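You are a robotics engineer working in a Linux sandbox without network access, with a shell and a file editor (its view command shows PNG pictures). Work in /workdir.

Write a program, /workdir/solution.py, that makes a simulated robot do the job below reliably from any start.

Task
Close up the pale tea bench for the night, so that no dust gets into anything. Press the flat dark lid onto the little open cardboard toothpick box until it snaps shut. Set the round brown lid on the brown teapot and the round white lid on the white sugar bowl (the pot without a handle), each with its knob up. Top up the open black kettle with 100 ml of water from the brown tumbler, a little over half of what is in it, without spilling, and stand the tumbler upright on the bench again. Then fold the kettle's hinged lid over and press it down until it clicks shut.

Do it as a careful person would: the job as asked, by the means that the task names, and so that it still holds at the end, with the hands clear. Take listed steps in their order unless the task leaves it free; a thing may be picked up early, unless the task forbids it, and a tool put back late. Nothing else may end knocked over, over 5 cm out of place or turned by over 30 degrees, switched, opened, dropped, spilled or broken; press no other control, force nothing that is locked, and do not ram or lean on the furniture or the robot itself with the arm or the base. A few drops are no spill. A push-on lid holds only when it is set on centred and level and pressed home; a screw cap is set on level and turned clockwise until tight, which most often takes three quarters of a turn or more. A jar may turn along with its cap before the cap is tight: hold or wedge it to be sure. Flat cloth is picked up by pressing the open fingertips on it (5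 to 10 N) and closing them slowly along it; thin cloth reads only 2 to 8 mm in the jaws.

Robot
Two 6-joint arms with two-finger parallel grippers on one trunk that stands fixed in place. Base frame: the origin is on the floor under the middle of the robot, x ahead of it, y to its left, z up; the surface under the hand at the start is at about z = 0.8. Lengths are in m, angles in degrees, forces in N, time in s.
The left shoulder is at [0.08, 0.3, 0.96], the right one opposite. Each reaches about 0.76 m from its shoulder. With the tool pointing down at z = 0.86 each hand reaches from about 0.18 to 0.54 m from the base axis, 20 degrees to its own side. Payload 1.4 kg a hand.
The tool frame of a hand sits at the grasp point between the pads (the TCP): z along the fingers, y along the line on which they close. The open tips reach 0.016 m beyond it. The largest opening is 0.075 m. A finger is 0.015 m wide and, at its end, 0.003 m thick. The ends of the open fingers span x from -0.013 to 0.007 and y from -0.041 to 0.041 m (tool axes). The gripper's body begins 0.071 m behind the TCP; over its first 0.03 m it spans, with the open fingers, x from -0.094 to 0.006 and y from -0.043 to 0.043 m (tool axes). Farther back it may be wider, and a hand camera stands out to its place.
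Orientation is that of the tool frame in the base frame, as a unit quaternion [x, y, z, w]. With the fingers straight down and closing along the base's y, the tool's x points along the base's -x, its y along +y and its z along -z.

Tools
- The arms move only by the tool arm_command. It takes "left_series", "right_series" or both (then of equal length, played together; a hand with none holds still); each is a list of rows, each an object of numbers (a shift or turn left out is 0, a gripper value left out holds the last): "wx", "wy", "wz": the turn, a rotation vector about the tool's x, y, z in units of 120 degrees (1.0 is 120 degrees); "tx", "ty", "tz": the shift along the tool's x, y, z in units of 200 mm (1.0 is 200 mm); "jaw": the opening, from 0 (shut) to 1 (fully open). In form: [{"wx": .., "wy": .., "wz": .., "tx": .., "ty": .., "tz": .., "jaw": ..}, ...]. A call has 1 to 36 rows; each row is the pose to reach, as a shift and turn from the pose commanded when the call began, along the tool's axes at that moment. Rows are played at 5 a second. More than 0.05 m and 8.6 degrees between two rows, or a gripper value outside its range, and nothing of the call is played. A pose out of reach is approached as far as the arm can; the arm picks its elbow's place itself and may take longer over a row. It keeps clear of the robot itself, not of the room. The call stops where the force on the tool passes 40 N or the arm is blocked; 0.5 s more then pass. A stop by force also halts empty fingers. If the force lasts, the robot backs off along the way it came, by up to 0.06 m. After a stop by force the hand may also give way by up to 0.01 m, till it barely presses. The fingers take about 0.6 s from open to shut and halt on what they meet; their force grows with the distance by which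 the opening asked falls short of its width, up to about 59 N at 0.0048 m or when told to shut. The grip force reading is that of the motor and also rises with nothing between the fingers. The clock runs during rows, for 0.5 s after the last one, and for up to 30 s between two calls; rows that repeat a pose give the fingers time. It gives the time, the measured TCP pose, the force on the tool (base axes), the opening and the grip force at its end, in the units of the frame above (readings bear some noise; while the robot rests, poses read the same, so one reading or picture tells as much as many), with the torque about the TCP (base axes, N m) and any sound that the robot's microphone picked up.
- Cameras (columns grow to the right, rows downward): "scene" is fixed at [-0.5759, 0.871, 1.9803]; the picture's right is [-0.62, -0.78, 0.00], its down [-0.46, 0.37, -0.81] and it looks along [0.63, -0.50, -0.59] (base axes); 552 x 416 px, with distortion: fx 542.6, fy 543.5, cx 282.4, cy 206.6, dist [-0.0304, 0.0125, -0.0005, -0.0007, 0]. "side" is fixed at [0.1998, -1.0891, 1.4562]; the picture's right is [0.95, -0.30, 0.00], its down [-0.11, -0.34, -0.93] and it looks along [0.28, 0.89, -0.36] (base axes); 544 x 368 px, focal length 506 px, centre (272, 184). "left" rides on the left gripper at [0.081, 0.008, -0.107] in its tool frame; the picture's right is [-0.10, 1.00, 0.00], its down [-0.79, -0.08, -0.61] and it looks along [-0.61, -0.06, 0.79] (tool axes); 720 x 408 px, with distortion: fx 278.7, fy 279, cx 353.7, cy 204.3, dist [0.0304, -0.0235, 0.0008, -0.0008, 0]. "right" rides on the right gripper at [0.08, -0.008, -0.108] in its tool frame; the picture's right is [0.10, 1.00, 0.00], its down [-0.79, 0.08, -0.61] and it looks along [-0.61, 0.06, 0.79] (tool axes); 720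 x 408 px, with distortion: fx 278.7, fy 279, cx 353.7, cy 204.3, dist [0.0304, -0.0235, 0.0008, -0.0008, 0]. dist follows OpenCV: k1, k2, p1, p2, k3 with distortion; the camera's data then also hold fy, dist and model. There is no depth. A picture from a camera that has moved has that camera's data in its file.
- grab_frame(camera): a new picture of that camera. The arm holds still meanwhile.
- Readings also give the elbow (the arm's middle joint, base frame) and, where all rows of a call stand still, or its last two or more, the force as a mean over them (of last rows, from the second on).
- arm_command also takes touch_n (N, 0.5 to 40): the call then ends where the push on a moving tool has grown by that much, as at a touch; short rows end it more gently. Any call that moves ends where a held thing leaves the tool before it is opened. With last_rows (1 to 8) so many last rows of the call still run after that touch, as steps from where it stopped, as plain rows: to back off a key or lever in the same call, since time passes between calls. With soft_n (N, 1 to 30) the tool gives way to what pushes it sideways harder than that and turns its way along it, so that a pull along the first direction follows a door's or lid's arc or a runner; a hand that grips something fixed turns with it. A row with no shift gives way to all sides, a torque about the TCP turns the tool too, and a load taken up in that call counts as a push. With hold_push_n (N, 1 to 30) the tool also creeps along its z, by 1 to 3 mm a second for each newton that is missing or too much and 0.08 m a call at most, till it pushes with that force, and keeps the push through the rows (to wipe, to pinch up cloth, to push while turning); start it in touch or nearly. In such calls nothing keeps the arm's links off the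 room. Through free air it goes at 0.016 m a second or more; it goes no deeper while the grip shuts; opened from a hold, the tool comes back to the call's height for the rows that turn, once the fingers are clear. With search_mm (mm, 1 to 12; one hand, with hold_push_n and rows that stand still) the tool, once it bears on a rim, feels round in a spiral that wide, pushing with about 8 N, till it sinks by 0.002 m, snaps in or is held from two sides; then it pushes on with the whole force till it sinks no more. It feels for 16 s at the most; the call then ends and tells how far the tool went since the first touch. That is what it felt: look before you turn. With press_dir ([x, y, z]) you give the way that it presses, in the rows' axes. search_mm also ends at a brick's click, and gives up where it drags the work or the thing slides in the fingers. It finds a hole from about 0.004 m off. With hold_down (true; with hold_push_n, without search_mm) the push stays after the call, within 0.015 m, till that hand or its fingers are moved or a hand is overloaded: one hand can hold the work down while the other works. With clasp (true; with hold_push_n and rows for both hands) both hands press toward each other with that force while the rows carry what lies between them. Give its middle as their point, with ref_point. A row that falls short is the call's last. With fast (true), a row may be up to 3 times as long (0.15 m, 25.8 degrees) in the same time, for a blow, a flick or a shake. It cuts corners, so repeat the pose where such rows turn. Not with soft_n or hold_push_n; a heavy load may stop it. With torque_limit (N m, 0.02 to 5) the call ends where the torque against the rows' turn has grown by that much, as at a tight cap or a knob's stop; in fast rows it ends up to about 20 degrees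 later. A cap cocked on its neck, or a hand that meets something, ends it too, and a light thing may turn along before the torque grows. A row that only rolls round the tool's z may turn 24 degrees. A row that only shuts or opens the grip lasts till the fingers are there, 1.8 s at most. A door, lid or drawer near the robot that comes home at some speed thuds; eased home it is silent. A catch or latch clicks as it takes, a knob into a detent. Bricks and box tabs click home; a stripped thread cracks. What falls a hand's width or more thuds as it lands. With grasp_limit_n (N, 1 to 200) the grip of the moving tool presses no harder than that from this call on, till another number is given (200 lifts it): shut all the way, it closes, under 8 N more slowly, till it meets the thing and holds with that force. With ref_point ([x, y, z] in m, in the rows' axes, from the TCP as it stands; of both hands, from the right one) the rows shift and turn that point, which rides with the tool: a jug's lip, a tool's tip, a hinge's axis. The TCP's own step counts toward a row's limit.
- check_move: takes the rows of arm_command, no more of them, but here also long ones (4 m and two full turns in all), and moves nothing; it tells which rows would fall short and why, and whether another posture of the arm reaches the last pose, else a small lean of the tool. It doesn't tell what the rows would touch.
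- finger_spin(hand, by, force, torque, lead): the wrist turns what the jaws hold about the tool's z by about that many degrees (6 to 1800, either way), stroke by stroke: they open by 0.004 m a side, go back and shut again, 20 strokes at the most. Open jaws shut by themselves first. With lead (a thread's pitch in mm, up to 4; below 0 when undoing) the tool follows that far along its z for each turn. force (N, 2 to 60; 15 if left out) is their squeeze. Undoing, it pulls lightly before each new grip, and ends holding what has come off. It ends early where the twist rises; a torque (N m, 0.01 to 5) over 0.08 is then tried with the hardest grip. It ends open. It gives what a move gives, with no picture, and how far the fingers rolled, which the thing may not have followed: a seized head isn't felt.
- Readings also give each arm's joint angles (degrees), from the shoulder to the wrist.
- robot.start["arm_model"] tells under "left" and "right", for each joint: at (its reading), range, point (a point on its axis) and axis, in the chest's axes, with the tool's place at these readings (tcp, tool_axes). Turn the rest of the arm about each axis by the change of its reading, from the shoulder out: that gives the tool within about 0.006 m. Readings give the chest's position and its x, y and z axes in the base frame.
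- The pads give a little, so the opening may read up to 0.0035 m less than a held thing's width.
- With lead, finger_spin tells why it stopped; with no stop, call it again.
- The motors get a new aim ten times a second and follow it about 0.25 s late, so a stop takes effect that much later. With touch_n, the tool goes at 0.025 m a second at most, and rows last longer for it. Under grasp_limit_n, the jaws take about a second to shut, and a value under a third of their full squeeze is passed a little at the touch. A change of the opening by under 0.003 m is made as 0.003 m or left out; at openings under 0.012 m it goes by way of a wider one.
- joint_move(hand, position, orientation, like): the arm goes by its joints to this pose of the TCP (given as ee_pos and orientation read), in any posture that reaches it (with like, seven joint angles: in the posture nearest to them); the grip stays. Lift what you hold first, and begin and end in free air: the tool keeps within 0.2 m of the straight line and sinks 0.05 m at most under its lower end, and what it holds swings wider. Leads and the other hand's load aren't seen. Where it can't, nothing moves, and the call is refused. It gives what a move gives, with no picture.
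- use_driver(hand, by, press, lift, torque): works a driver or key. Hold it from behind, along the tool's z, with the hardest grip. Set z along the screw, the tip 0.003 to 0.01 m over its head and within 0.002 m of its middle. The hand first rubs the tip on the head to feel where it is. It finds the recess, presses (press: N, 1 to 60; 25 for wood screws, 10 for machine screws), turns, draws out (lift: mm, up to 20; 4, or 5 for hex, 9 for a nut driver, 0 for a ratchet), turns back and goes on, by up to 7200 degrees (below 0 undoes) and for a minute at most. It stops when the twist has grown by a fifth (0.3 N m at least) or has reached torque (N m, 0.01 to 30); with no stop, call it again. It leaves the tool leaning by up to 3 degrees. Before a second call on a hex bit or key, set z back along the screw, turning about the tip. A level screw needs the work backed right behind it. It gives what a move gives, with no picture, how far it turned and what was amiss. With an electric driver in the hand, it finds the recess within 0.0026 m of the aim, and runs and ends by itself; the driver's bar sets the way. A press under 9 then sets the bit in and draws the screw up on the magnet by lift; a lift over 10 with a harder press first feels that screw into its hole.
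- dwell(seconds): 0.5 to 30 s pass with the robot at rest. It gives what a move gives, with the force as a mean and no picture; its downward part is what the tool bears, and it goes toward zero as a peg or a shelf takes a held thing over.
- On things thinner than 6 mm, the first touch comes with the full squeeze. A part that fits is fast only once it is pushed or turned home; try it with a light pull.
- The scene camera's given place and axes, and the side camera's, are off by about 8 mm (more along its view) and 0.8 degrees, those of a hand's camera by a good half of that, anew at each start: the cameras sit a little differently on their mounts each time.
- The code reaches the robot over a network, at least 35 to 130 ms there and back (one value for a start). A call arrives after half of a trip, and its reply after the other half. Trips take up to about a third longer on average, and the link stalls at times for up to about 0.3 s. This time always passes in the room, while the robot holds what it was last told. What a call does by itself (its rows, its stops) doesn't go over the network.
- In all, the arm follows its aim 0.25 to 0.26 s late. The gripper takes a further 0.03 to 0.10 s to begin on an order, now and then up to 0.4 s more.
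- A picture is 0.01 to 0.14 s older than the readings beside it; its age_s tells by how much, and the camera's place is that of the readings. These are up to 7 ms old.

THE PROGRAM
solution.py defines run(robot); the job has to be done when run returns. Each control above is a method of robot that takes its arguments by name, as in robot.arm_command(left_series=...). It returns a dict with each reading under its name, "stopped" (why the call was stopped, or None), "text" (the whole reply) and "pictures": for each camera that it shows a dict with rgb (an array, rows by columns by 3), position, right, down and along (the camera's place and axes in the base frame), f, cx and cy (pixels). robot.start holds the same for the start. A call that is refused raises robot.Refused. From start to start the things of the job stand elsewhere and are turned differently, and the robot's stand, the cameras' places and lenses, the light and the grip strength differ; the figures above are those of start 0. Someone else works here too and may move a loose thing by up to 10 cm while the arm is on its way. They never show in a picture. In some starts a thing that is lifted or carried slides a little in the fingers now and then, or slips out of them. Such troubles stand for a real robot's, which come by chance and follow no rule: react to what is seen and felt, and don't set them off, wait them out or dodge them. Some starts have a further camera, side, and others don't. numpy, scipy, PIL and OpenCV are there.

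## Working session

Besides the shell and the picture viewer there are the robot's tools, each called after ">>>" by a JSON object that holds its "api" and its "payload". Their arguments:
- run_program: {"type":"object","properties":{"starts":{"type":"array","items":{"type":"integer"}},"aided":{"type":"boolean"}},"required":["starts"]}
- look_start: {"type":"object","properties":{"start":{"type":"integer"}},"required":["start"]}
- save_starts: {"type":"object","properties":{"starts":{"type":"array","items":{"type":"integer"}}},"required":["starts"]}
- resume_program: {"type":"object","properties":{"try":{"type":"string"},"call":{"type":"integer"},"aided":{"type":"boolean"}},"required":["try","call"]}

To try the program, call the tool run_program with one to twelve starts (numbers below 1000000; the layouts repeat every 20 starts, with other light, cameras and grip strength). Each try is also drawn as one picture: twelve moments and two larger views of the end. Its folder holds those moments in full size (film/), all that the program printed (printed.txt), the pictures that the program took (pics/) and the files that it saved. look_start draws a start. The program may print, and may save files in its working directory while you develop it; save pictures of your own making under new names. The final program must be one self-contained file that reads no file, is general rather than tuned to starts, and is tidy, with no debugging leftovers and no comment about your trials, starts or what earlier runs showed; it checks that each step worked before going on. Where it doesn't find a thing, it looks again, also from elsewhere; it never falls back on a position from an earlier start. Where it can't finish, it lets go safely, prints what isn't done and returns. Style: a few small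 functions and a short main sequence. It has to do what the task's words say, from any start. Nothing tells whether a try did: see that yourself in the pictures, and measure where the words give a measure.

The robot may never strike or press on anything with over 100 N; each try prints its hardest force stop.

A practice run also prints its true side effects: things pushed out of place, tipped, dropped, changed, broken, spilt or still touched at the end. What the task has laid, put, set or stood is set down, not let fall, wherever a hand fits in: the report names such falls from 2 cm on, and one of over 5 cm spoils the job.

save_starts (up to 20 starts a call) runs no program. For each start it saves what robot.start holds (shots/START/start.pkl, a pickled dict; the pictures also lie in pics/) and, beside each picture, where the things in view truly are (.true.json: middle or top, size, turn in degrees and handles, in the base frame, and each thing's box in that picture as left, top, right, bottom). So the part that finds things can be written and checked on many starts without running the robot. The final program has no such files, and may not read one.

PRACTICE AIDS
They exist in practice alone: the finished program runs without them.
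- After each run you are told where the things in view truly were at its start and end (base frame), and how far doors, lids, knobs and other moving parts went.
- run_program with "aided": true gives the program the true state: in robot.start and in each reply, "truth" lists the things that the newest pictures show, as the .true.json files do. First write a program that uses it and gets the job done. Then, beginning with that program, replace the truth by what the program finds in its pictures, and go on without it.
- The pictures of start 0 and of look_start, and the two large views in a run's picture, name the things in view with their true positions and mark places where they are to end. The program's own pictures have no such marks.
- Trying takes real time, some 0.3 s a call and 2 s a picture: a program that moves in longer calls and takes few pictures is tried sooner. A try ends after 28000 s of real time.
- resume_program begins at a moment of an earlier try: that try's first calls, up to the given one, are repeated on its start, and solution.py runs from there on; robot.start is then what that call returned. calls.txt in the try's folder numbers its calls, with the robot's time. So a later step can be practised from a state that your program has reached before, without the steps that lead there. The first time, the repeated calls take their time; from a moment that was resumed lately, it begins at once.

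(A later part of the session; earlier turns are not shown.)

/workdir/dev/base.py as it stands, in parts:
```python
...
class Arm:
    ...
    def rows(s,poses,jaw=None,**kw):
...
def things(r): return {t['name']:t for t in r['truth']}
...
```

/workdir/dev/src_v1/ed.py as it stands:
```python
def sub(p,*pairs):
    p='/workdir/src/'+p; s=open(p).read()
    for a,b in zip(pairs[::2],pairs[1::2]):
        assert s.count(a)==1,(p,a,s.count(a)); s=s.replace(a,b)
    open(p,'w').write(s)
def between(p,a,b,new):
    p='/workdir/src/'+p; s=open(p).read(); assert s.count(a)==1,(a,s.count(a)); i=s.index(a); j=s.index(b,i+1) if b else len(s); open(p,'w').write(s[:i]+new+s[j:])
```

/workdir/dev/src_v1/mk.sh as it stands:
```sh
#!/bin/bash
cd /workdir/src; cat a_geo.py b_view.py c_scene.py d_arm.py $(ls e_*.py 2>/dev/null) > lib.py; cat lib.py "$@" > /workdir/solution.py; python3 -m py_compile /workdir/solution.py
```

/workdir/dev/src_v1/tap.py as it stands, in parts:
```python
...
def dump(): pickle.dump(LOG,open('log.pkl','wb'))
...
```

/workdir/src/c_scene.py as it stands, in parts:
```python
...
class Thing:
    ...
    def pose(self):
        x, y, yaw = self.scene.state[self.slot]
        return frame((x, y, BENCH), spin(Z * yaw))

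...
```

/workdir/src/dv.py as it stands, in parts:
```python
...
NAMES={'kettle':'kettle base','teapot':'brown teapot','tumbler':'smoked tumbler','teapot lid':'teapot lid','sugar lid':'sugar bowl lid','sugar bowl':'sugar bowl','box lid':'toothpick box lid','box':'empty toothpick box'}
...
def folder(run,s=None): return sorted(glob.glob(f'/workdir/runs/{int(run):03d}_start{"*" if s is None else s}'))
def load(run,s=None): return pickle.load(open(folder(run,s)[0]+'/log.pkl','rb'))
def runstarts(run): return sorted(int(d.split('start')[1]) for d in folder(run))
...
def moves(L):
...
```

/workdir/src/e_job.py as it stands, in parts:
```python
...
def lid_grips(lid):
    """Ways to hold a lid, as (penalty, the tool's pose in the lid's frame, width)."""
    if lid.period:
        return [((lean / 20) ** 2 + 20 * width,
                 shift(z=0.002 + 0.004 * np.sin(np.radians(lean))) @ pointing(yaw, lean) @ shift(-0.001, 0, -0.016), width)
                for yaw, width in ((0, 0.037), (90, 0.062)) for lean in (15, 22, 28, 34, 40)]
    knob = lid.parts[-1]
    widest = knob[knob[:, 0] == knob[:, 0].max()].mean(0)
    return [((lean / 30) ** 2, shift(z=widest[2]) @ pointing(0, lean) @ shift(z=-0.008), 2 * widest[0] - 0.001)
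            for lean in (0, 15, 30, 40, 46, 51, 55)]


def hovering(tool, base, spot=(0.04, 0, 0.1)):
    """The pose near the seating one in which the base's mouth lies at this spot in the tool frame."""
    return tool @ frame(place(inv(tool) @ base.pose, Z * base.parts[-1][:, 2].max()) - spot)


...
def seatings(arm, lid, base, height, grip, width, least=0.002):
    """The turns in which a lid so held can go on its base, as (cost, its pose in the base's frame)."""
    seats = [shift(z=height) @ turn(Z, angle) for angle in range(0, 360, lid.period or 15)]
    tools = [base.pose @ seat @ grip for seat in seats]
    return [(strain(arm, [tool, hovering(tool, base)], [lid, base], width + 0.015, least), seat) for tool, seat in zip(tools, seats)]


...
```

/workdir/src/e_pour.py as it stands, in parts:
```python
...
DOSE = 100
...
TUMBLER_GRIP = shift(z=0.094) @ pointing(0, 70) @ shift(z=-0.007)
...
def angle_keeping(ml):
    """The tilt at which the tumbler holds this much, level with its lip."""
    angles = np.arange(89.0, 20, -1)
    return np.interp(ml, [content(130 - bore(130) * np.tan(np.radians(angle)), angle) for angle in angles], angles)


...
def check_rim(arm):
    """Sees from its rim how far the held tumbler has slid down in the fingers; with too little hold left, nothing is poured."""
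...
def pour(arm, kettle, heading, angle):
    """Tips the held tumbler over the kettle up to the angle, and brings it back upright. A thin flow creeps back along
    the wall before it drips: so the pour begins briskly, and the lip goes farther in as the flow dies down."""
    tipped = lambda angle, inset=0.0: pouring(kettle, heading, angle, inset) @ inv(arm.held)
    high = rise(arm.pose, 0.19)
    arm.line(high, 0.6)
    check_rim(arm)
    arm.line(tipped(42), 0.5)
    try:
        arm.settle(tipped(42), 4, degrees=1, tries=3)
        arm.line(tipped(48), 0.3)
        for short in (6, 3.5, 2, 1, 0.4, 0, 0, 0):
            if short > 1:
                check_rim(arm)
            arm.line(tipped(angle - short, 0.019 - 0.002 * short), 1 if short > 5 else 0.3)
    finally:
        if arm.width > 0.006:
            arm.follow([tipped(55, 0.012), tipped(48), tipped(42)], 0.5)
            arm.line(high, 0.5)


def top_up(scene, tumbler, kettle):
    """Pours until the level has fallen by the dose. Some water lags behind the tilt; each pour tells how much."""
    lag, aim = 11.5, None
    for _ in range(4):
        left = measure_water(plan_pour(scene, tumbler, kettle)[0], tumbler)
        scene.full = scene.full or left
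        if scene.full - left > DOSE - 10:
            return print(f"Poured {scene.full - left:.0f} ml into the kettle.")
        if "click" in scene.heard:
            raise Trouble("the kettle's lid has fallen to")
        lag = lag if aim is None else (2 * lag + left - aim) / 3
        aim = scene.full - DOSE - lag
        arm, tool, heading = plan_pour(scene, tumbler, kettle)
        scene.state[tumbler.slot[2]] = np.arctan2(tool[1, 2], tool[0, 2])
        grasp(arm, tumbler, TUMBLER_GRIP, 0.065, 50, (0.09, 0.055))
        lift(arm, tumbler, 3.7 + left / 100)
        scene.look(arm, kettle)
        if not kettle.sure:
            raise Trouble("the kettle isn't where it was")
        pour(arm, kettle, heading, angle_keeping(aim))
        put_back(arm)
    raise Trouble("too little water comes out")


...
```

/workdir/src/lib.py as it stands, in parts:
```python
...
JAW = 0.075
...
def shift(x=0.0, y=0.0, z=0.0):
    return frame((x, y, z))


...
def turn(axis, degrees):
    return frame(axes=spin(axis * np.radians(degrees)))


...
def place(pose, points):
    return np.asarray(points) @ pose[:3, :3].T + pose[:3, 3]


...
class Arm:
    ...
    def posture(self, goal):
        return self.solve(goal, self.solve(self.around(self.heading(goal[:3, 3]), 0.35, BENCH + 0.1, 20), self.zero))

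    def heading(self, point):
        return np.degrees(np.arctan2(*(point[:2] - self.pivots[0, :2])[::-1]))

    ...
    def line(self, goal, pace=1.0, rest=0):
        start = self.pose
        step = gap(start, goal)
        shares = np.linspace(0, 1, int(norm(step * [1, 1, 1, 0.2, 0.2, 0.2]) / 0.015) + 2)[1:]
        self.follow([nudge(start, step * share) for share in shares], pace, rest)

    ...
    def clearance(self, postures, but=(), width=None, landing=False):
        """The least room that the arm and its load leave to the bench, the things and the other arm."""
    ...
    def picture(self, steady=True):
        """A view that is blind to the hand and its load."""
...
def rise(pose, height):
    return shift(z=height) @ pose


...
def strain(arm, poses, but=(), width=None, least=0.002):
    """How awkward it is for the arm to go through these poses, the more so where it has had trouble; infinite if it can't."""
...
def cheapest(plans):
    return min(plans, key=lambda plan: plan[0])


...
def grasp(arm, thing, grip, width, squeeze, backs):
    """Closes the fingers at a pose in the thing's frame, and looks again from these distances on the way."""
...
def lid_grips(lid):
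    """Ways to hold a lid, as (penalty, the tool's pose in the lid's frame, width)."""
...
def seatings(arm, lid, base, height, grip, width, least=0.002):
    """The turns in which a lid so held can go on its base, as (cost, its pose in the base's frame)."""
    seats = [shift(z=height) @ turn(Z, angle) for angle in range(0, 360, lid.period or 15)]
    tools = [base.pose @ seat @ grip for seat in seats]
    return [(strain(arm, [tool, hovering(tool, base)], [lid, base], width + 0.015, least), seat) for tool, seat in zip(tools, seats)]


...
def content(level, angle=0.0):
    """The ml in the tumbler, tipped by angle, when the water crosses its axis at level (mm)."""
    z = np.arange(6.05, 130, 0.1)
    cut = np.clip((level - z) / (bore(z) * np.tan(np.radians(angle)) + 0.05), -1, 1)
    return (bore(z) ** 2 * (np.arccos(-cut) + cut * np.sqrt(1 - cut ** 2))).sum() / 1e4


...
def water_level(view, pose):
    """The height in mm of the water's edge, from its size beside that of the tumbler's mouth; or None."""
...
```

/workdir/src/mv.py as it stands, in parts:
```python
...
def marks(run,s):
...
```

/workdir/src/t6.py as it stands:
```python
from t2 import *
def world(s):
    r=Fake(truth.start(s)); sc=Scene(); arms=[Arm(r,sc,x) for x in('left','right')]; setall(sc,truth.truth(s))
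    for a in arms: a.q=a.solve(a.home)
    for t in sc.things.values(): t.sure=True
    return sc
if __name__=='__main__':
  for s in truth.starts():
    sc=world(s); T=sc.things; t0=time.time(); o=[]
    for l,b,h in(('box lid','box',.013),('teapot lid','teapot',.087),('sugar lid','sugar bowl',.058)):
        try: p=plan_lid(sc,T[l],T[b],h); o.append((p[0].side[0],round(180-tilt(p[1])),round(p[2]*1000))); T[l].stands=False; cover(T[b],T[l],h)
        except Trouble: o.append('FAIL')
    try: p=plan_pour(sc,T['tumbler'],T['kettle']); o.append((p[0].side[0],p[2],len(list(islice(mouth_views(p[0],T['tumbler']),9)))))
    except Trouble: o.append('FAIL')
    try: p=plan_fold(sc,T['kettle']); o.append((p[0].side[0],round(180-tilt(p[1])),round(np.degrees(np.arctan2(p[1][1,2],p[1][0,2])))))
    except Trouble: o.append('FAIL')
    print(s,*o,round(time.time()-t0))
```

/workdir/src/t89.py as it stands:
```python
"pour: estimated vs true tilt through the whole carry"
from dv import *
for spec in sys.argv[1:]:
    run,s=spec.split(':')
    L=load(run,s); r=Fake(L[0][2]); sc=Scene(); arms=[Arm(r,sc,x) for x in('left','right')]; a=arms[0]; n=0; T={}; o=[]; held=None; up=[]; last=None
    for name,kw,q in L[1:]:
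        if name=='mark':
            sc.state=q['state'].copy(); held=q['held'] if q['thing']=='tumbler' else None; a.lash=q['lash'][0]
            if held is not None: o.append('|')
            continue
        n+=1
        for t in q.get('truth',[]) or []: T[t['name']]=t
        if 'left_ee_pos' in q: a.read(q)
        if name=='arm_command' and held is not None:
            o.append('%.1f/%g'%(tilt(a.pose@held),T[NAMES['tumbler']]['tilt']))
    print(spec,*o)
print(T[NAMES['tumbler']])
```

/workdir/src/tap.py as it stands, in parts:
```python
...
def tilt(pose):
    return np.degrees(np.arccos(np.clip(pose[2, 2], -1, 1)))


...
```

```bash
cd /workdir/runs; for s in 62 69; do echo == $s; grep -v "survey$\|let_go\|check_rim \[0. 0. 0.\]" 065_start$s/notes.txt | cut -c1-150; done; cd ../src; export OMP_NUM_THREADS=1; python3 t88.py 65 | cut -c1-110; python3 t89.py 65:72 65:68
```

```text
== 62
36 t62 p9 confirm box lid True [430.9 178.3]
39 t64 p10 confirm box lid True [430.8 178.4]
42 t69 p10 close_on left box lid w61.8 lean15 [-0.2  0.2 -1.  -0.1  0.1  0.2]
49 t78 p12 confirm box True [408.9  71.7]
51 t79 p13 check_hold True [-0.4  0.2 -0.2 -0.   0.   0. ]
59 t93 p13 hook_on 1.8 [ 3.  -3.3 -0.9]
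61 t96 p13 press True heard: snap
69 t121 p14 confirm teapot lid True [ 413.1 -223.7]
72 t124 p15 confirm teapot lid True [ 413.  -223.7]
75 t129 p15 close_on right teapot lid w14.9 lean30 [ 0.5  0.3  1.8  0.1  0.  -0.2]
82 t140 p17 confirm teapot True [ 560.2 -292.9]
84 t141 p18 check_hold True [-0.2 -0.1  0.1  0.  -0.2 -0. ]
92 t149 p18 lower -0.1 [ 1.4 -0.  -0.  -0.  -0.3 -0. ] [2.3 1.1 4.2]
105 t180 p21 confirm sugar lid True [407.4 -49.5]
108 t182 p22 confirm sugar lid True [407.6 -48.9]
111 t188 p22 close_on right sugar lid w18.9 lean51 [-0.3 -1.   0.5 -0.3  0.2  0.2]
119 t198 p24 confirm sugar bowl True [ 702.1 -103.5]
121 t199 p25 check_hold True [ 0.4  0.2  0.   0.1 -0.1 -0.1]
121 t199 p25 lower TROUBLE a pose is out of the right arm's reach
126 t210 p26 check_hold False [0. 0. 0. 0. 0. 0.]
136 t219 p26 lower -0.2 [ 2.9  2.1 -0.1  0.7 -0.9  0.2] [-3.9 -2.6  3.8]
155 t264 p30 confirm sugar lid True [410.5 -48.8]
158 t267 p31 confirm sugar lid True [410.5 -48.1]
161 t272 p31 close_on right sugar lid w18.6 lean51 [ 0.2  0.6  1.1  0.4 -0.2  0.2]
169 t283 p33 confirm sugar bowl True [ 702.6 -103.1]
171 t284 p34 check_hold True [ 0.1  0.4 -0.  -0.   0.  -0. ]
171 t284 p34 lower TROUBLE a pose is out of the right arm's reach
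176 t294 p35 check_hold True [-2.3  2.   5.3 -1.   0.5  0.9]
185 t303 p35 lower -1.6 [ 2.5  3.  -1.4  1.1 -0.4  0.2] [-1.7 -1.2  4.9]
204 t348 p39 confirm sugar lid True [413.2 -52.8]
207 t351 p40 confirm sugar lid True [413.2 -52.4]
212 t358 p40 close_on right sugar lid w18.6 lean51 [-0.1  0.5 -0.4 -0.1  0.2  0. ]
219 t368 p42 confirm sugar bowl True [ 701.8 -103.2]
221 t369 p43 check_hold True [ 0.1  0.2 -0.2  0.   0.1 -0.1]
221 t369 p43 lower TROUBLE a pose is out of the right arm's reach
226 t379 p44 check_hold True [-1.7  1.3  3.4 -0.7  0.5  0.6]
236 t388 p44 lower -0.7 [ 3.2  2.5 -0.5  0.7 -0.7  0. ] [-0.5  0.4  4.7]
257 t435 p49 confirm sugar lid True [416.9 -55.1]
260 t437 p50 confirm sugar lid True [416.9 -54.7]
263 t443 p50 close_on right sugar lid w18.6 lean51 [-0.4 -0.2  1.   0.2  0.1 -0.1]
271 t454 p52 confirm sugar bowl True [ 702.2 -103.1]
273 t455 p53 check_hold True [ 0.3  0.2  0.  -0.   0.  -0.1]
280 t463 p53 lower 0.6 [ 0.5  0.6  0.7  0.  -0.2  0.1] [-14.8  -4.8   0.2]
296 t492 p57 measure_water 180.4
301 t503 p58 confirm tumbler True [580.8 279.6]
304 t506 p59 confirm tumbler True [580.6 279.6]
308 t512 p59 close_on left tumbler w65.6 lean70 [ 0.2  0.3 -0.6 -0.2 -0.1  0. ]
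313 t520 p60 pour TROUBLE the left arm was stopped: stopped in row 7 (left hand): the held thing left the tool; the commanded pose is now the measured
343 t584 p67 measure_water 169.6
347 t594 p68 confirm tumbler True [580.1 264.4]
350 t596 p69 confirm tumbler True [580.  264.4]
356 t605 p69 close_on left tumbler w65.3 lean69 [-1.1  0.4 -2.3  0.   0.6 -0.2]
379 t647 p74 pour 50 74.4
382 t652 p75 check_hold True [-0.   0.   0.1 -0.  -0.   0. ]
396 t664 p75 lower -0.6 [ 3.3 -0.3 -0.5 -0.1 -1.   0.2] [-5.4  1.1  3.9]
412 t695 p79 measure_water 76.3
421 t721 p80 close_on left kettle w23.2 lean89 [ 0.3 -0.2  1.1 -0.3  0.1  0.1]
424 t735 p80 press True heard: snapheard: click
== 69
37 t67 p9 confirm box lid True [432.4 130.2]
40 t70 p10 confirm box lid True [432.3 130. ]
44 t77 p10 close_on left box lid w36.7 lean15 [-0.5 -1.1 -0.8 -0.   0.  -0. ]
51 t85 p12 confirm box True [387.   50.7]
53 t87 p13 check_hold True [-1.3  0.2 -0.7 -0.3  0.1  0.7]
61 t101 p13 hook_on 1.3 [-3.8  1.9 -0.2]
64 t105 p13 press True heard: snap
72 t130 p14 confirm teapot lid False [ 418.7 -351.2]
105 t197 p23 confirm teapot lid True [ 421.1 -433.2]
108 t199 p24 confirm teapot lid True [ 421.  -432.9]
111 t204 p24 close_on right teapot lid w14.7 lean40 [ 1.2  0.4  0.1 -0.2 -0.2  0.1]
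119 t216 p26 confirm teapot True [ 614.  -285.6]
121 t218 p27 check_hold True [ 0.1 -0.5  0.1  0.4 -0.  -0.3]
131 t228 p27 lower -2.2 [ 2.7 -0.1 -2.1  0.1 -0.8  0. ] [-4.2 -0.6  4.4]
142 t256 p29 confirm sugar lid True [431.6 -68.3]
145 t259 p30 confirm sugar lid True [432.  -68.2]
151 t268 p30 close_on right sugar lid w18.7 lean30 [-0.1 -0.8 -0.2 -0.3  0.2 -0.1]
169 t313 p33 confirm sugar lid True [429.5 -69. ]
172 t316 p34 confirm sugar lid True [429.2 -68.8]
177 t324 p34 close_on right sugar lid w19.0 lean30 [-1.3 -1.5 -2.1 -0.4 -0.  -0.1]
185 t334 p36 confirm sugar bowl True [ 579.5 -141.3]
187 t335 p37 check_hold True [-0.6  0.6  0.1 -0.2 -0.3  0.1]
196 t345 p37 lower -1.6 [ 1.7  1.1 -1.5  0.2 -0.6 -0. ] [-6.3 -1.4  1. ]
214 t399 p41 measure_water 179.5
218 t409 p42 confirm tumbler True [580.4 232.1]
222 t413 p43 confirm tumbler True [580.7 231.2]
228 t422 p43 close_on left tumbler w65.5 lean70 [ 0.2 -1.1 -0.4 -0.2  0.  -0.4]
233 t429 p44 pour TROUBLE the left arm was stopped: stopped in row 8 (left hand): the held thing left the tool; the commanded pose is now the measured
298 t546 p62 survey TROUBLE can't find the tumbler
362 t657 p81 survey TROUBLE can't find the tumbler
424 t766 p99 survey TROUBLE can't find the tumbler
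450 t819 p104 close_on right kettle w23.0 lean103 [ 0.7 -0.1  1.5  0.3  0.2 -0.2]
453 t833 p104 press True heard: snapheard: click
65 62 cmd 74.4 est max 74.9 true-est -0.24 at42 -0.3 left 76.3 grip 47 w 65.3 [ 0.3  0.2 -0.2 -0.4  1.8  3.5]
65 63 cmd 74.5 est max 74.9 true-est -0.20 at42 -0.3 left 82.4 grip 49 w 65.7 [-0.4  0.6 -0.2  1.3 -1.4 -2.1]
65 65 cmd 74.5 est max 74.5 true-est -0.23 at42 -0.1 left 79.9 grip 53 w 65.6 [ 0.2  0.5 -0.5 -1.1  1.5  1.7]
65 67 cmd 74.4 est max 74.5 true-est -0.14 at42 0.1 left 79.6 grip 52 w 65.6 [-0.   0.5 -0.4 -2.2 -0.1 -1.2]
65 68 cmd 74.9 est max 75.3 true-est -0.78 at42 -0.9 left 83.7 grip 47 w 64.8 [-0.1 -0.2  0.1  3.1  0.7 -2.5]
65 70 cmd 74.5 est max 74.5 true-est -0.52 at42 -1.0 left 80.9 grip 47 w 65.8 [ 0.   0.6 -0.7 -0.9  1.  -0.6]
65 71 cmd 74.4 est max 74.6 true-est -0.28 at42 -0.7 left 80.7 grip 52 w 65.3 [-0.1  0.3 -0.4 -3.3 -1.   3.5]
65 72 cmd 74.4 est max 74.8 true-est 0.04 at42 0.0 left 69.2 grip 45 w 64.4 [-0.3  0.  -0.1 -1.4 -0.4 -1.9]
65 73 cmd 74.5 est max 74.7 true-est -0.68 at42 -0.4 left 85.2 grip 51 w 64.0 [-0.2  0.3 -0.2  2.9 -0.4 -1.2]
65 75 cmd 74.8 est max 74.9 true-est -0.94 at42 -1.1 left 76.5 grip 52 w 65.7 [ 0.   0.1 -0.4 -1.   0.4  0.8]
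65 77 cmd 74.3 est max 74.5 true-est -0.33 at42 -0.2 left 82.6 grip 50 w 64.8 [ 0.5  0.3 -0.5  0.6  2.3 -0.6]
est-cmd 0.05 sd 0.08 true-est -0.39 sd 0.29
[-0.78 -0.66  1.   -0.43 -0.2  -0.04  0.39 -0.02 -0.47 -0.12  0.09]
[ -9.42 778.15] 3.697892042561056
65:72 | 0.3/1 | 33.9/34 42.1/42 47.8/48 | 68.2/68 | 71.4/72 | 72.9/73 73.3/73 74.3/74 74.8/75 74.4/75 74.3/74 42.0/42 10.1/10 0.2/1 0.3/0 | 0.2/0 0.2/0 0.3/1 0.2/1 0.8/1 0.9/1 0.3/1 0.4/0 0.2/0 0.5/1 0.2/0 0.7/0 0.9/1 0.9/1 0.8/1 0.9/0 0.8/0
65:68 | 0.6/1 | 35.5/35 41.9/41 47.9/47 | 69.0/68 | 72.1/71 | 73.3/73 74.0/73 74.8/74 75.0/74 75.3/75 74.7/74 42.0/41 7.0/7 0.4/0 0.2/0 | 0.4/0 0.2/0 0.1/0 0.3/0 0.4/0 0.3/0 0.2/0 0.9/1 1.4/1 1.4/1 1.4/1 1.5/1 1.5/0 1.7/0
{'name': 'smoked tumbler', 'centre': [0.484, 0.33, 0.865], 'size': [0.068, 0.066, 0.13], 'yaw': 90.0, 'tilt': 0, 'foot_top_z': [0.8, 0.93]}
```

```bash
cd /workdir/src; export OMP_NUM_THREADS=1; cat > t90.py <<'E'
"calls round a slip-out"
from dv import *
for spec in sys.argv[1:]:
    run,s=spec.split(':'); L=load(run,s); T={}; o=[]
    for n,a,kw,q in moves(L):
        for t in q.get('truth',[]) or []: T[t['name']]=t
        t=T.get(NAMES['tumbler'],{})
        o.append('%d t%.1f rows %d z%.0f w%.1f g%.0f F%s %s %s %s'%(n,q['time_s'],len(kw[a.side+'_series']),a.reading[2,3]*1000,a.width*1000,q[a.side+'_grip_force'],a.force,t.get('centre'),t.get('tilt'),[l for l in q['text'].splitlines() if l.startswith('heard')]))
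        if q['stopped'] and a.side=='left': k=len(o)
    print(spec,*o[k-4:k+3],sep='\n')
E
python3 t90.py 65:62 65:69 37:24; ls ../runs/065_start69/film | head -20; ls -d ../runs/03[7-9]* ../runs/04[0-2]*
```

```text
65:62
308 t512.1 rows 4 z893 w65.6 g47 F[ 0.4 -0.6 -0.2] [0.58, 0.28, 0.865] 0 []
309 t513.3 rows 3 z900 w65.6 g46 F[-0.9  0.4 -8.4] [0.581, 0.28, 0.87] 0 []
310 t514.5 rows 3 z922 w65.6 g46 F[ 0.2  1.  -5. ] [0.578, 0.281, 0.892] 0 []
313 t519.9 rows 16 z1022 w0.0 g30 F[-2.1  0.3  0.2] [0.58, 0.265, 0.865] 0 []
314 t521.3 rows 4 z1022 w0.0 g30 F[-0.9  0.6 -0.4] [0.58, 0.265, 0.865] 0 []
315 t522.8 rows 4 z1022 w40.0 g0 F[ 1.6  0.3 -0.1] [0.58, 0.265, 0.865] 0 []
316 t527.5 rows 18 z1018 w40.0 g0 F[ 2.7 -1.1  1.9] [0.58, 0.265, 0.865] 0 []
65:69
228 t421.9 rows 4 z901 w65.5 g50 F[-0.2  1.2 -0.2] [0.58, 0.23, 0.865] 0 []
229 t423.1 rows 3 z910 w65.5 g50 F[-0.3  0.5 -6. ] [0.583, 0.229, 0.872] 1 []
230 t424.3 rows 3 z931 w65.5 g50 F[ 3.3 -0.4 -6.4] [0.578, 0.23, 0.893] 0 []
233 t428.9 rows 16 z1045 w0.0 g34 F[ 0.4  0.3 -2.5] [0.562, 0.334, 0.835] 85 []
234 t430.3 rows 4 z1045 w0.0 g34 F[0.  0.1 0.1] [0.582, 0.337, 0.831] 88 []
235 t431.9 rows 4 z1045 w40.0 g0 F[ 0.2  0.4 -0.3] [0.582, 0.337, 0.831] 88 []
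236 t436.4 rows 18 z1020 w40.0 g0 F[-0.3 -1.   0.2] [0.582, 0.337, 0.831] 88 []
37:24
188 t285.8 rows 4 z892 w64.4 g46 F[-0.9 -0.7  2. ] [0.531, 0.38, 0.865] 1 []
189 t287.1 rows 3 z900 w64.4 g46 F[ 0.6  1.1 -6.7] [0.532, 0.381, 0.872] 1 []
190 t288.2 rows 3 z921 w64.4 g45 F[-0.7  0.4 -6.7] [0.528, 0.38, 0.893] 1 []
193 t291.6 rows 16 z1015 w28.1 g0 F[ 0.3 -0.7 -0.9] [0.504, 0.476, 0.841] 78 []
194 t292.9 rows 4 z1015 w0.0 g30 F[ 0.4 -0.3  0.2] [0.556, 0.535, 0.831] 88 []
195 t294.5 rows 4 z1014 w40.0 g0 F[-0.6  0.  -0.3] [0.556, 0.535, 0.831] 88 []
196 t298.9 rows 18 z1018 w40.0 g0 F[-0.5 -2.1 -2.9] [0.556, 0.535, 0.831] 88 []
00_0s.png
01_41s.png
02_65s.png
03_101s.png
04_135s.png
05_201s.png
06_254s.png
07_365s.png
08_461s.png
09_641s.png
10_754s.png
11_844s.png
../runs/037_start23
../runs/037_start24
../runs/037_start25
../runs/037_start26
../runs/037_start27
../runs/037_start28
../runs/037_start29
../runs/037_start30
../runs/038_start24
../runs/039_start24
../runs/040_start24
../runs/041_start24
../runs/042_start24
```

```bash
cd /workdir/src; export OMP_NUM_THREADS=1; cat > t91.py <<'E'
"per-view water measures"
from mv import *
W=[]
for run in sys.argv[1:]:
  for s in runstarts(run):
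    N=[l.split() for l in open(folder(run,s)[0]+'/notes.txt')]
    ends=[int(l[2][1:]) for l in N if len(l)==5 and l[3]=='measure_water']; o=[]
    for n,sc,a,T in marks(run,s):
        if a.bench_colour is None: a.picture()
        if any(e-5<n<=e for e in ends) and not a.thing:
            t=sc.things['tumbler']; eye=(a.pose@a.mount)[:3,3]-place(t.pose,Z*.13)
            if norm(eye[:2])<.07 and .09<eye[2]<.16:
                v=a.picture(); W.append(('%s/%d/%d'%(run,s,n),a.picture(),t.pose)); l=water_level(v,t.pose); o.append('%d:%s'%(len(W)-1,'%.0f'%content(l) if l else '-'))
        if n in ends: o.append('|')
    print(run,s,*o,flush=True)
pickle.dump(W,open('/tmp/W.pkl','wb'))
E
python3 t91.py 64 65
```

```text
64 40 0:181 1:181 2:182 | 3:78 4:79 5:80 |
64 58 6:180 7:182 8:180 | 9:181 10:181 11:181 | 12:79 13:82 14:85 |
64 60 15:180 16:183 17:179 | 18:180 19:183 20:178 | 21:80 22:83 23:79 |
64 64 24:182 25:180 26:181 | 27:74 28:79 29:75 |
64 66 30:185 31:181 32:177 | 33:73 34:83 35:78 |
64 74 36:182 37:183 38:180 | 39:86 40:92 41:89 |
64 76 42:182 43:181 44:180 | 45:71 46:72 47:- 48:73 |
64 84 49:180 50:181 51:181 | 52:82 53:82 54:83 |
65 62 55:179 56:183 57:180 | 58:170 59:171 60:165 | 61:77 62:76 63:70 |
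65 63 64:180 65:180 66:179 | 67:80 68:86 69:82 |
65 65 70:180 71:181 72:179 | 73:77 74:82 75:80 |
65 67 76:180 77:181 78:179 | 79:77 80:83 81:80 |
65 68 82:176 83:181 84:177 | 85:78 86:84 87:84 |
65 69 88:180 89:177 90:181 |
65 70 91:181 92:180 93:180 | 94:81 95:78 96:81 |
65 71 97:181 98:181 99:181 | 100:81 101:82 102:80 |
65 72 103:180 104:181 105:181 | 106:69 107:68 108:75 |
65 73 109:180 110:180 111:180 | 112:80 113:85 114:87 |
65 75 115:179 116:178 117:176 | 118:77 119:80 120:76 |
65 77 121:181 122:177 123:182 | 124:78 125:83 126:83 |
```

```bash
cd /workdir/src; export OMP_NUM_THREADS=1; cat > t92.py <<'E'
"reach margins for the round lids"
from t6 import *
def margin(a,tool):
    out=place(turn(Z,a.heading(tool[:3,3])),X)
    for m in range(-10,41,2):
        if a.posture(shift(*out*m/1000)@tool) is None: return m-2
    return 40
for s in map(int,sys.argv[1:]):
  sc=world(s); T=sc.things; T['box lid'].stands=False
  for l,b,h in(('teapot lid','teapot',.087),('sugar lid','sugar bowl',.058)):
    lid,base=T[l],T[b]; print('layout',s,l,lid.pose[:2,3]*1000,base.pose[:2,3]*1000); rows=[]
    for a in sc.arms:
        for penalty,grip,w in lid_grips(lid)+[((58/30)**2,lid_grips(lid)[0][1]@shift(z=.008)@turn(Y,-58)@shift(z=-.008),lid_grips(lid)[0][2])]:
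            cost,g=cheapest((strain(a,[lid.pose@g,lid.pose@g@shift(z=-.06)],[lid],min(JAW,w+.024)),g) for g in[turn(Z,k)@grip for k in range(0,360,15)])
            if cost==np.inf: continue
            c2,seat=cheapest(seatings(a,lid,base,h,g,w))
            if c2<np.inf:
                tool=base.pose@seat@g; q=a.posture(tool)
                rows.append((penalty+cost+c2,'  %s lean %.0f pen %.1f pick %.1f seat %.1f sum %.1f'%(a.side,180-tilt(g),penalty,cost,c2,penalty+cost+c2)+' margins %d %d %d'%(margin(a,tool),margin(a,rise(tool,.02)),margin(a,rise(tool,.036)))+' room %.0f'%(1000*a.clearance([a.posture(lid.pose@g)],[lid],min(JAW,w+.024),True))+' elbow %.0f'%np.degrees(q[2])))
    for r in sorted(rows)[:3]: print(r[1])
    lid.stands=False
print(np.degrees(a.limits))
E
python3 t92.py 2 6 3 0 10
```

```text
layout 2 teapot lid [ 414. -223.] [ 561.1 -292.1]
  right lean 30 pen 1.0 pick 0.3 seat 0.0 sum 1.3 margins 40 40 40 room 22 elbow 77
  right lean 40 pen 1.8 pick 0.7 seat 0.0 sum 2.4 margins 40 40 40 room 26 elbow 94
  right lean 46 pen 2.4 pick 1.1 seat 0.0 sum 3.4 margins 40 40 40 room 27 elbow 102
layout 2 sugar lid [408. -49.] [ 702. -103.]
  right lean 51 pen 2.9 pick 0.9 seat 1.7 sum 5.5 margins 14 10 4 room 18 elbow 42
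  right lean 55 pen 3.4 pick 5.5 seat 0.0 sum 8.8 margins 30 26 22 room 8 elbow 53
layout 6 teapot lid [ 504. -130.] [ 655.9 -272.7]
  right lean 40 pen 1.8 pick 0.0 seat 0.1 sum 1.9 margins 34 26 20 room 42 elbow 55
  right lean 46 pen 2.4 pick 0.1 seat 0.0 sum 2.4 margins 40 40 40 room 27 elbow 69
  right lean 51 pen 2.9 pick 1.2 seat 0.0 sum 4.1 margins 40 40 40 room 15 elbow 78
layout 6 sugar lid [460.  15.] [700. -71.]
  right lean 51 pen 2.9 pick 0.3 seat 5.1 sum 8.3 margins 6 0 -4 room 18 elbow 33
  right lean 55 pen 3.4 pick 4.8 seat 0.5 sum 8.7 margins 22 18 12 room 8 elbow 47
layout 3 teapot lid [ 482. -357.] [ 673.8 -328.9]
  right lean 46 pen 2.4 pick 0.5 seat 0.0 sum 2.9 margins 40 36 30 room 27 elbow 60
  right lean 51 pen 2.9 pick 1.6 seat 0.0 sum 4.5 margins 40 40 40 room 15 elbow 71
  right lean 40 pen 1.8 pick 0.2 seat 3.4 sum 5.4 margins 16 8 2 room 42 elbow 42
layout 3 sugar lid [ 475. -146.] [ 676. -146.]
  right lean 46 pen 2.4 pick 0.3 seat 0.0 sum 2.7 margins 30 24 20 room 30 elbow 53
  right lean 51 pen 2.9 pick 0.9 seat 0.0 sum 3.8 margins 40 40 40 room 18 elbow 65
  right lean 40 pen 1.8 pick 0.0 seat 6.3 sum 8.2 margins 4 -2 -8 room 45 elbow 30
layout 0 teapot lid [351. -40.] [ 595.  -220.1]
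  right lean 40 pen 1.8 pick 0.4 seat 0.0 sum 2.2 margins 40 40 40 room 42 elbow 80
  right lean 46 pen 2.4 pick 0.7 seat 0.0 sum 3.0 margins 40 40 40 room 27 elbow 90
  right lean 30 pen 1.0 pick 0.0 seat 2.2 sum 3.2 margins 40 34 26 room 51 elbow 59
layout 0 sugar lid [344.  75.] [651. -88.]
  right lean 46 pen 2.4 pick 0.1 seat 1.7 sum 4.2 margins 34 28 22 room 30 elbow 55
  right lean 51 pen 2.9 pick 0.7 seat 2.1 sum 5.7 margins 40 40 40 room 18 elbow 66
  right lean 40 pen 1.8 pick 0.0 seat 4.0 sum 5.8 margins 12 6 0 room 45 elbow 38
layout 10 teapot lid [ 462. -270.] [ 647.1 -346.6]
  right lean 40 pen 1.8 pick 0.4 seat 0.0 sum 2.2 margins 40 34 28 room 42 elbow 59
  right lean 46 pen 2.4 pick 0.6 seat 0.0 sum 2.9 margins 40 40 40 room 27 elbow 72
  right lean 51 pen 2.9 pick 1.8 seat 0.0 sum 4.7 margins 40 40 40 room 15 elbow 81
layout 10 sugar lid [471. -97.] [ 630. -120.]
  right lean 40 pen 1.8 pick 0.0 seat 0.0 sum 1.8 margins 40 36 30 room 45 elbow 60
  right lean 46 pen 2.4 pick 0.2 seat 0.0 sum 2.5 margins 40 40 40 room 30 elbow 72
  right lean 51 pen 2.9 pick 0.7 seat 0.0 sum 3.6 margins 40 40 40 room 18 elbow 81
[[-148.  173.]
 [ -88.  118.]
 [   2.  175.]
 [ -88.   88.]
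 [   2.  178.]
 [-118.  118.]]
```

```bash
cd /workdir/src; cat > /tmp/p.py <<'E'
from ed import *
sub('e_job.py',"for lean in (0, 15, 30, 40, 46, 51, 55)]","for lean in (0, 15, 30, 40, 46, 50, 53, 55)]",
"""    return [(strain(arm, [tool, hovering(tool, base)], [lid, base], width + 0.015, least), seat) for tool, seat in zip(tools, seats)]""",
"""    ways = [[tool, rise(tool, 0.036), hovering(tool, base)] for tool in tools]
    return [(strain(arm, way, [lid, base], width + 0.015, least), seat) for way, seat in zip(ways, seats)]""")
sub('e_pour.py','''    high = rise(arm.pose, 0.19)
    arm.line(high, 0.6)
    check_rim(arm)
    arm.line(tipped(42), 0.5)
''','''    high = arm.pose
    arm.line(tipped(42), 0.5)
''','''        scene.full = scene.full or left
        if scene.full - left > DOSE - 10:
            return print(f"Poured {scene.full - left:.0f} ml into the kettle.")
''','''        full = scene.full or left
        if full - left > DOSE - 10:
            return print(f"Poured {full - left:.0f} ml into the kettle.")
''','aim = scene.full - DOSE - lag','aim = full - DOSE - lag',
'''        pour(arm, kettle, heading, angle_keeping(aim))
''','''        arm.line(rise(arm.pose, 0.19), 0.6)
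        check_rim(arm)
        scene.full = full
        pour(arm, kettle, heading, angle_keeping(aim))
''')
E
PYTHONPATH=. python3 /tmp/p.py; ./mk.sh tap.py; export OMP_NUM_THREADS=1; python3 t92.py 2 6 3 0 8 | cut -c1-110
```

```text
layout 2 teapot lid [ 414. -223.] [ 561.1 -292.1]
  right lean 30 pen 1.0 pick 0.3 seat 0.0 sum 1.3 margins 40 40 40 room 22 elbow 77
  right lean 40 pen 1.8 pick 0.7 seat 0.0 sum 2.4 margins 40 40 40 room 26 elbow 94
  right lean 46 pen 2.4 pick 1.1 seat 0.0 sum 3.4 margins 40 40 40 room 27 elbow 102
layout 2 sugar lid [408. -49.] [ 702. -103.]
  right lean 53 pen 3.1 pick 2.4 seat 2.2 sum 7.7 margins 22 18 14 room 13 elbow 48
  right lean 55 pen 3.4 pick 5.5 seat 0.6 sum 9.4 margins 30 26 22 room 8 elbow 53
  right lean 50 pen 2.8 pick 0.6 seat 11.2 sum 14.6 margins 10 6 0 room 20 elbow 38
layout 6 teapot lid [ 504. -130.] [ 655.9 -272.7]
  right lean 46 pen 2.4 pick 0.1 seat 0.0 sum 2.4 margins 40 40 40 room 27 elbow 69
  right lean 40 pen 1.8 pick 0.0 seat 0.9 sum 2.7 margins 34 26 20 room 42 elbow 55
  right lean 50 pen 2.8 pick 0.7 seat 0.0 sum 3.5 margins 40 40 40 room 17 elbow 77
layout 6 sugar lid [460.  15.] [700. -71.]
  right lean 55 pen 3.4 pick 4.8 seat 2.3 sum 10.5 margins 22 18 12 room 8 elbow 47
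  right lean 53 pen 3.1 pick 1.7 seat 6.3 sum 11.1 margins 14 10 4 room 13 elbow 41
layout 3 teapot lid [ 482. -357.] [ 673.8 -328.9]
  right lean 46 pen 2.4 pick 0.5 seat 0.1 sum 2.9 margins 40 36 30 room 27 elbow 60
  right lean 50 pen 2.8 pick 1.0 seat 0.0 sum 3.8 margins 40 40 40 room 17 elbow 69
  right lean 53 pen 3.1 pick 3.9 seat 0.0 sum 7.0 margins 40 40 40 room 10 elbow 74
layout 3 sugar lid [ 475. -146.] [ 676. -146.]
  right lean 50 pen 2.8 pick 0.6 seat 0.0 sum 3.4 margins 40 40 38 room 20 elbow 63
  right lean 46 pen 2.4 pick 0.3 seat 0.8 sum 3.5 margins 30 24 20 room 30 elbow 53
  right lean 53 pen 3.1 pick 2.2 seat 0.0 sum 5.3 margins 40 40 40 room 13 elbow 69
layout 0 teapot lid [351. -40.] [ 595.  -220.1]
  right lean 40 pen 1.8 pick 0.4 seat 0.0 sum 2.2 margins 40 40 40 room 42 elbow 80
  right lean 46 pen 2.4 pick 0.7 seat 0.0 sum 3.0 margins 40 40 40 room 27 elbow 90
  right lean 30 pen 1.0 pick 0.0 seat 2.2 sum 3.2 margins 40 34 26 room 51 elbow 59
layout 0 sugar lid [344.  75.] [651. -88.]
  right lean 46 pen 2.4 pick 0.1 seat 2.1 sum 4.6 margins 34 28 22 room 30 elbow 55
  right lean 50 pen 2.8 pick 0.4 seat 2.0 sum 5.1 margins 40 40 40 room 20 elbow 64
  right lean 53 pen 3.1 pick 2.1 seat 2.2 sum 7.4 margins 40 40 40 room 13 elbow 70
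layout 8 teapot lid [ 439. -142.] [ 414.1 -280.1]
  right lean 0 pen 0.0 pick 0.1 seat 1.1 sum 1.2 margins 40 40 40 room 24 elbow 99
  right lean 46 pen 2.4 pick 4.8 seat 0.7 sum 7.8 margins 40 40 40 room 9 elbow 127
  right lean 40 pen 1.8 pick 6.0 seat 0.3 sum 8.1 margins 40 40 40 room 7 elbow 124
layout 8 sugar lid [376.  24.] [617. -53.]
  right lean 46 pen 2.4 pick 0.2 seat 0.0 sum 2.6 margins 40 40 40 room 30 elbow 67
  right lean 40 pen 1.8 pick 0.0 seat 1.1 sum 2.9 margins 30 24 18 room 40 elbow 53
  right lean 50 pen 2.8 pick 0.5 seat 0.0 sum 3.3 margins 40 40 40 room 20 elbow 75
[[-148.  173.]
 [ -88.  118.]
 [   2.  175.]
 [ -88.   88.]
 [   2.  178.]
 [-118.  118.]]
```

```bash
cd /workdir/src; export OMP_NUM_THREADS=1; ls ../runs/038_start24; cat > t93.py <<'E'
from dv import *
import os
for run in range(37,43):
    f=folder(run,24)[0]
    if not os.path.exists(f+'/log.pkl'): print(run,'no log'); continue
    L=[e for e in load(run,24) if e[0]!='mark']; lim=None
    for i,(name,kw,q) in enumerate(L):
        lim=kw.get('grasp_limit_n',lim)
        if q.get('stopped') and 'left the tool' in q['stopped']:
            t=[t for e in L[i:i+2] for t in e[2].get('truth',[]) or [] if t['name']==NAMES['tumbler']]
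            print(run,i,'limit',lim,'rows',len(kw.get('left_series',[])),q['stopped'][:22],'z %.3f w %.3f'%(q['left_ee_pos'][2],q['left_grip_width']),[(x['centre'],x['tilt']) for x in t])
E
python3 t93.py; for r in 38 39 40 41 42; do head -c 300 ../runs/0${r}_start24/printed.txt; done
```

```text
calls.txt
film
film.png
log.pkl
notes.txt
pics
printed.txt
solution.py
37 193 limit 50 rows 16 stopped in row 7 (left z 1.015 w 0.028 [([0.504, 0.476, 0.841], 78), ([0.556, 0.535, 0.831], 88)]
38 12 limit 50 rows 2 stopped in row 2 (left z 0.970 w 0.000 [([0.531, 0.38, 0.865], 0), ([0.531, 0.38, 0.865], 0)]
40 no log
42 no log
t288.2 [523.8 377.7 896.3] w64.3 [ 4.3  0.5 -0.6] [530. 380. 865.] 90.0 0
t289.3 [526.7 378.4 905.3] w64.3 [ 0.1  1.4 -7.6] [533. 381. 873.] 90.0 1
t290.3 [522.5 377.7 910.2] w64.3 [-4.9  1.7 -3.8] [527. 380. 878.] 90.0 0
t291.2 [523.3 377.5 918.9] w64.3 [ 1.6  0.3 -5.2] [528. 380. 886.] 90.0 0
t292t288.2 [523.  377.8 895.9] w64.3 [ 4.5 -0.7 -0.7] [529. 380. 865.] 90.0 0
t289.3 [526.  378.6 904.6] w64.3 [ 0.6  0.3 -5.2] [532. 381. 873.] 90.0 1
t290.3 [520.9 377.6 924.9] w64.3 [-1.   1.1 -6.6] [527. 380. 893.] 90.0 0
t294.1 [ 513.7  377.8 1113.9] w64.3 [-5.5  0.9 -7.7] [ 518.  381. 1082.] 90.0 arm_command 293.1 [0.5181, 0.3747, 1.1084] 0.0644 45.9  [([0.519, 0.381, 1.08], 90.0, 1)] []
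dwell 294.6 [0.5181, 0.3747, 1.1086] 0.0644 45.7  [([0.519, 0.381, 1.08], 90.0, 1)] []
arm_command 293.4 [0.519, 0.3746, 1.1055] 0.0644 45.9  [([0.52, 0.38, 1.077], 90.0, 1)] []
dwell 294.9 [0.5181, 0.3746, 1.1083] 0.0644 45.7  [([0.519, 0.38, 1.08], 90.0, 1)] []
```

```bash
cd /workdir/src; cat mkx.py; cat x21.py; grep -n "" ../runs/065_start69/calls.txt | sed -n '220,236p' | cut -c1-120
```

```text
"mkx.py run start pic xfile [python assignments]: solution that restores the mark of that picture, then runs xfile's _run(scene)"
from dv import *
import base64,zlib,subprocess
run,s,p,x=sys.argv[1:5]; L=load(run,s); st={k:v for k,v in L[0][2].items() if k not in('pictures','truth')}
marks=[];n=0;mounts={}
for name,kw,q in L[1:]:
    n+=name=='grab_frame'
    if name=='mark':
        mounts[q['side']]=q['mount']
        if n==int(p): mark=q
from mv import marks as _marks
colours={}
for k,sc,a,T in _marks(run,s):
    if a.bench_colour is None: a.picture(); colours[a.side]=a.bench_colour
    if len(colours)==2: break
def plain(o):
    if isinstance(o,np.ndarray): return o.tolist()
    if isinstance(o,np.generic): return o.item()
    if isinstance(o,dict): return {k:plain(v) for k,v in o.items()}
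    if isinstance(o,(list,tuple)): return [plain(v) for v in o]
    return o
open('_restore.py','w').write(f'''
SAVED={plain((st,mark,mounts,colours))!r}
def restore(robot):
    global camera_mount
    st,q,mounts,colours=SAVED; now=robot.start; robot.start={{**st,'pictures':{{'left':0,'right':0}}}}; V=View
    camera_mount=lambda *a:(1,np.eye(4)); globals()['View']=lambda p:None
    sc=Scene(); arms={{x:Arm(robot,sc,x) for x in('left','right')}}; globals()['View']=V
    for a,qq,l in zip(sc.arms,q['q'],q['lash']): a.q=np.array(qq); a.lash=l; a.bench_colour=np.array(colours[a.side]); a.mount=np.array(mounts[a.side]); a.read(robot.dwell(seconds=.5) if 'left_ee_pos' not in now else now); a.command=a.reading
    sc.state=np.array(q['state']); sc.cov=np.array(q['cov'])
    a=arms[q['side']]; a.thing=q['thing'] and sc.things[q['thing']]; a.held=q['held'] and np.array(q['held']); a.shut=bool(a.thing)
    if q['lid']!=sc.lid_angle: sc.swing_lid(q['lid'])
    for k,(s_,su,lo,n) in q['flags'].items():
        t=sc.things[k]; t.stands,t.sure,t.loose=s_,su,lo
        if n>len(t.parts):
            l,h={{'box':('box lid',.013),'teapot':('teapot lid',.087),'sugar bowl':('sugar lid',.058)}}[k]; cover(t,sc.things[l],h)
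    return sc,a
def _run(robot): experiment(robot,*restore(robot))
'''+open(x).read()+'\n'+'\n'.join(sys.argv[5:])+'\n')
subprocess.run(['./mk.sh','tap.py','_restore.py'])
def rel():
    l,b=TRUTH['toothpick box lid'],TRUTH['empty toothpick box']; return np.r_[spin(-Z*np.radians(b['yaw']))@(np.array(l['centre'])-b['centre'])*1000-[0,0,7],(l['yaw']-b['yaw']+90)%180-90,l['tilt'],b['tilt'],b['centre'][2]*1000]
def experiment(robot,sc,arm):
    box=sc.things['box']; print(left_standing(arm,box),rel()); laid=rise(arm.pose,-.022)
    for newtons in (24,30):
        arm.line(laid,.3); print('down',rel())
        for _ in range(0,newtons,3):
            if 'snap' not in sc.heard: arm.bear(-3*Z); print(rel())
        arm.relax()
        if 'snap' in sc.heard: return print('snap')
        arm.line(rise(laid,.024),.3); print('up',rel(),left_standing(arm,box))
220:220 411.7 s arm_command
221:221 411.8 s grab_frame
222:222 413.0 s dwell
223:223 415.1 s arm_command
224:224 416.4 s arm_command
225:225 417.6 s arm_command
226:226 418.8 s arm_command
227:227 420.2 s arm_command
228:228 421.9 s arm_command
229:229 423.1 s arm_command
230:230 424.3 s arm_command
231:231 424.4 s grab_frame
232:232 425.6 s dwell
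233:233 428.9 s arm_command
234:234 430.3 s arm_command
235:235 431.9 s arm_command
236:236 436.4 s arm_command
```

```bash
cd /workdir/src; cat > /tmp/p.py <<'E'
from ed import *
sub('e_pour.py',"grasp(arm, tumbler, TUMBLER_GRIP, 0.065, 50, (0.09, 0.055))","grasp(arm, tumbler, TUMBLER_GRIP, 0.065, 70, (0.09, 0.055))")
E
PYTHONPATH=. python3 /tmp/p.py; ./mk.sh tap.py
```

```text
(no output)
```

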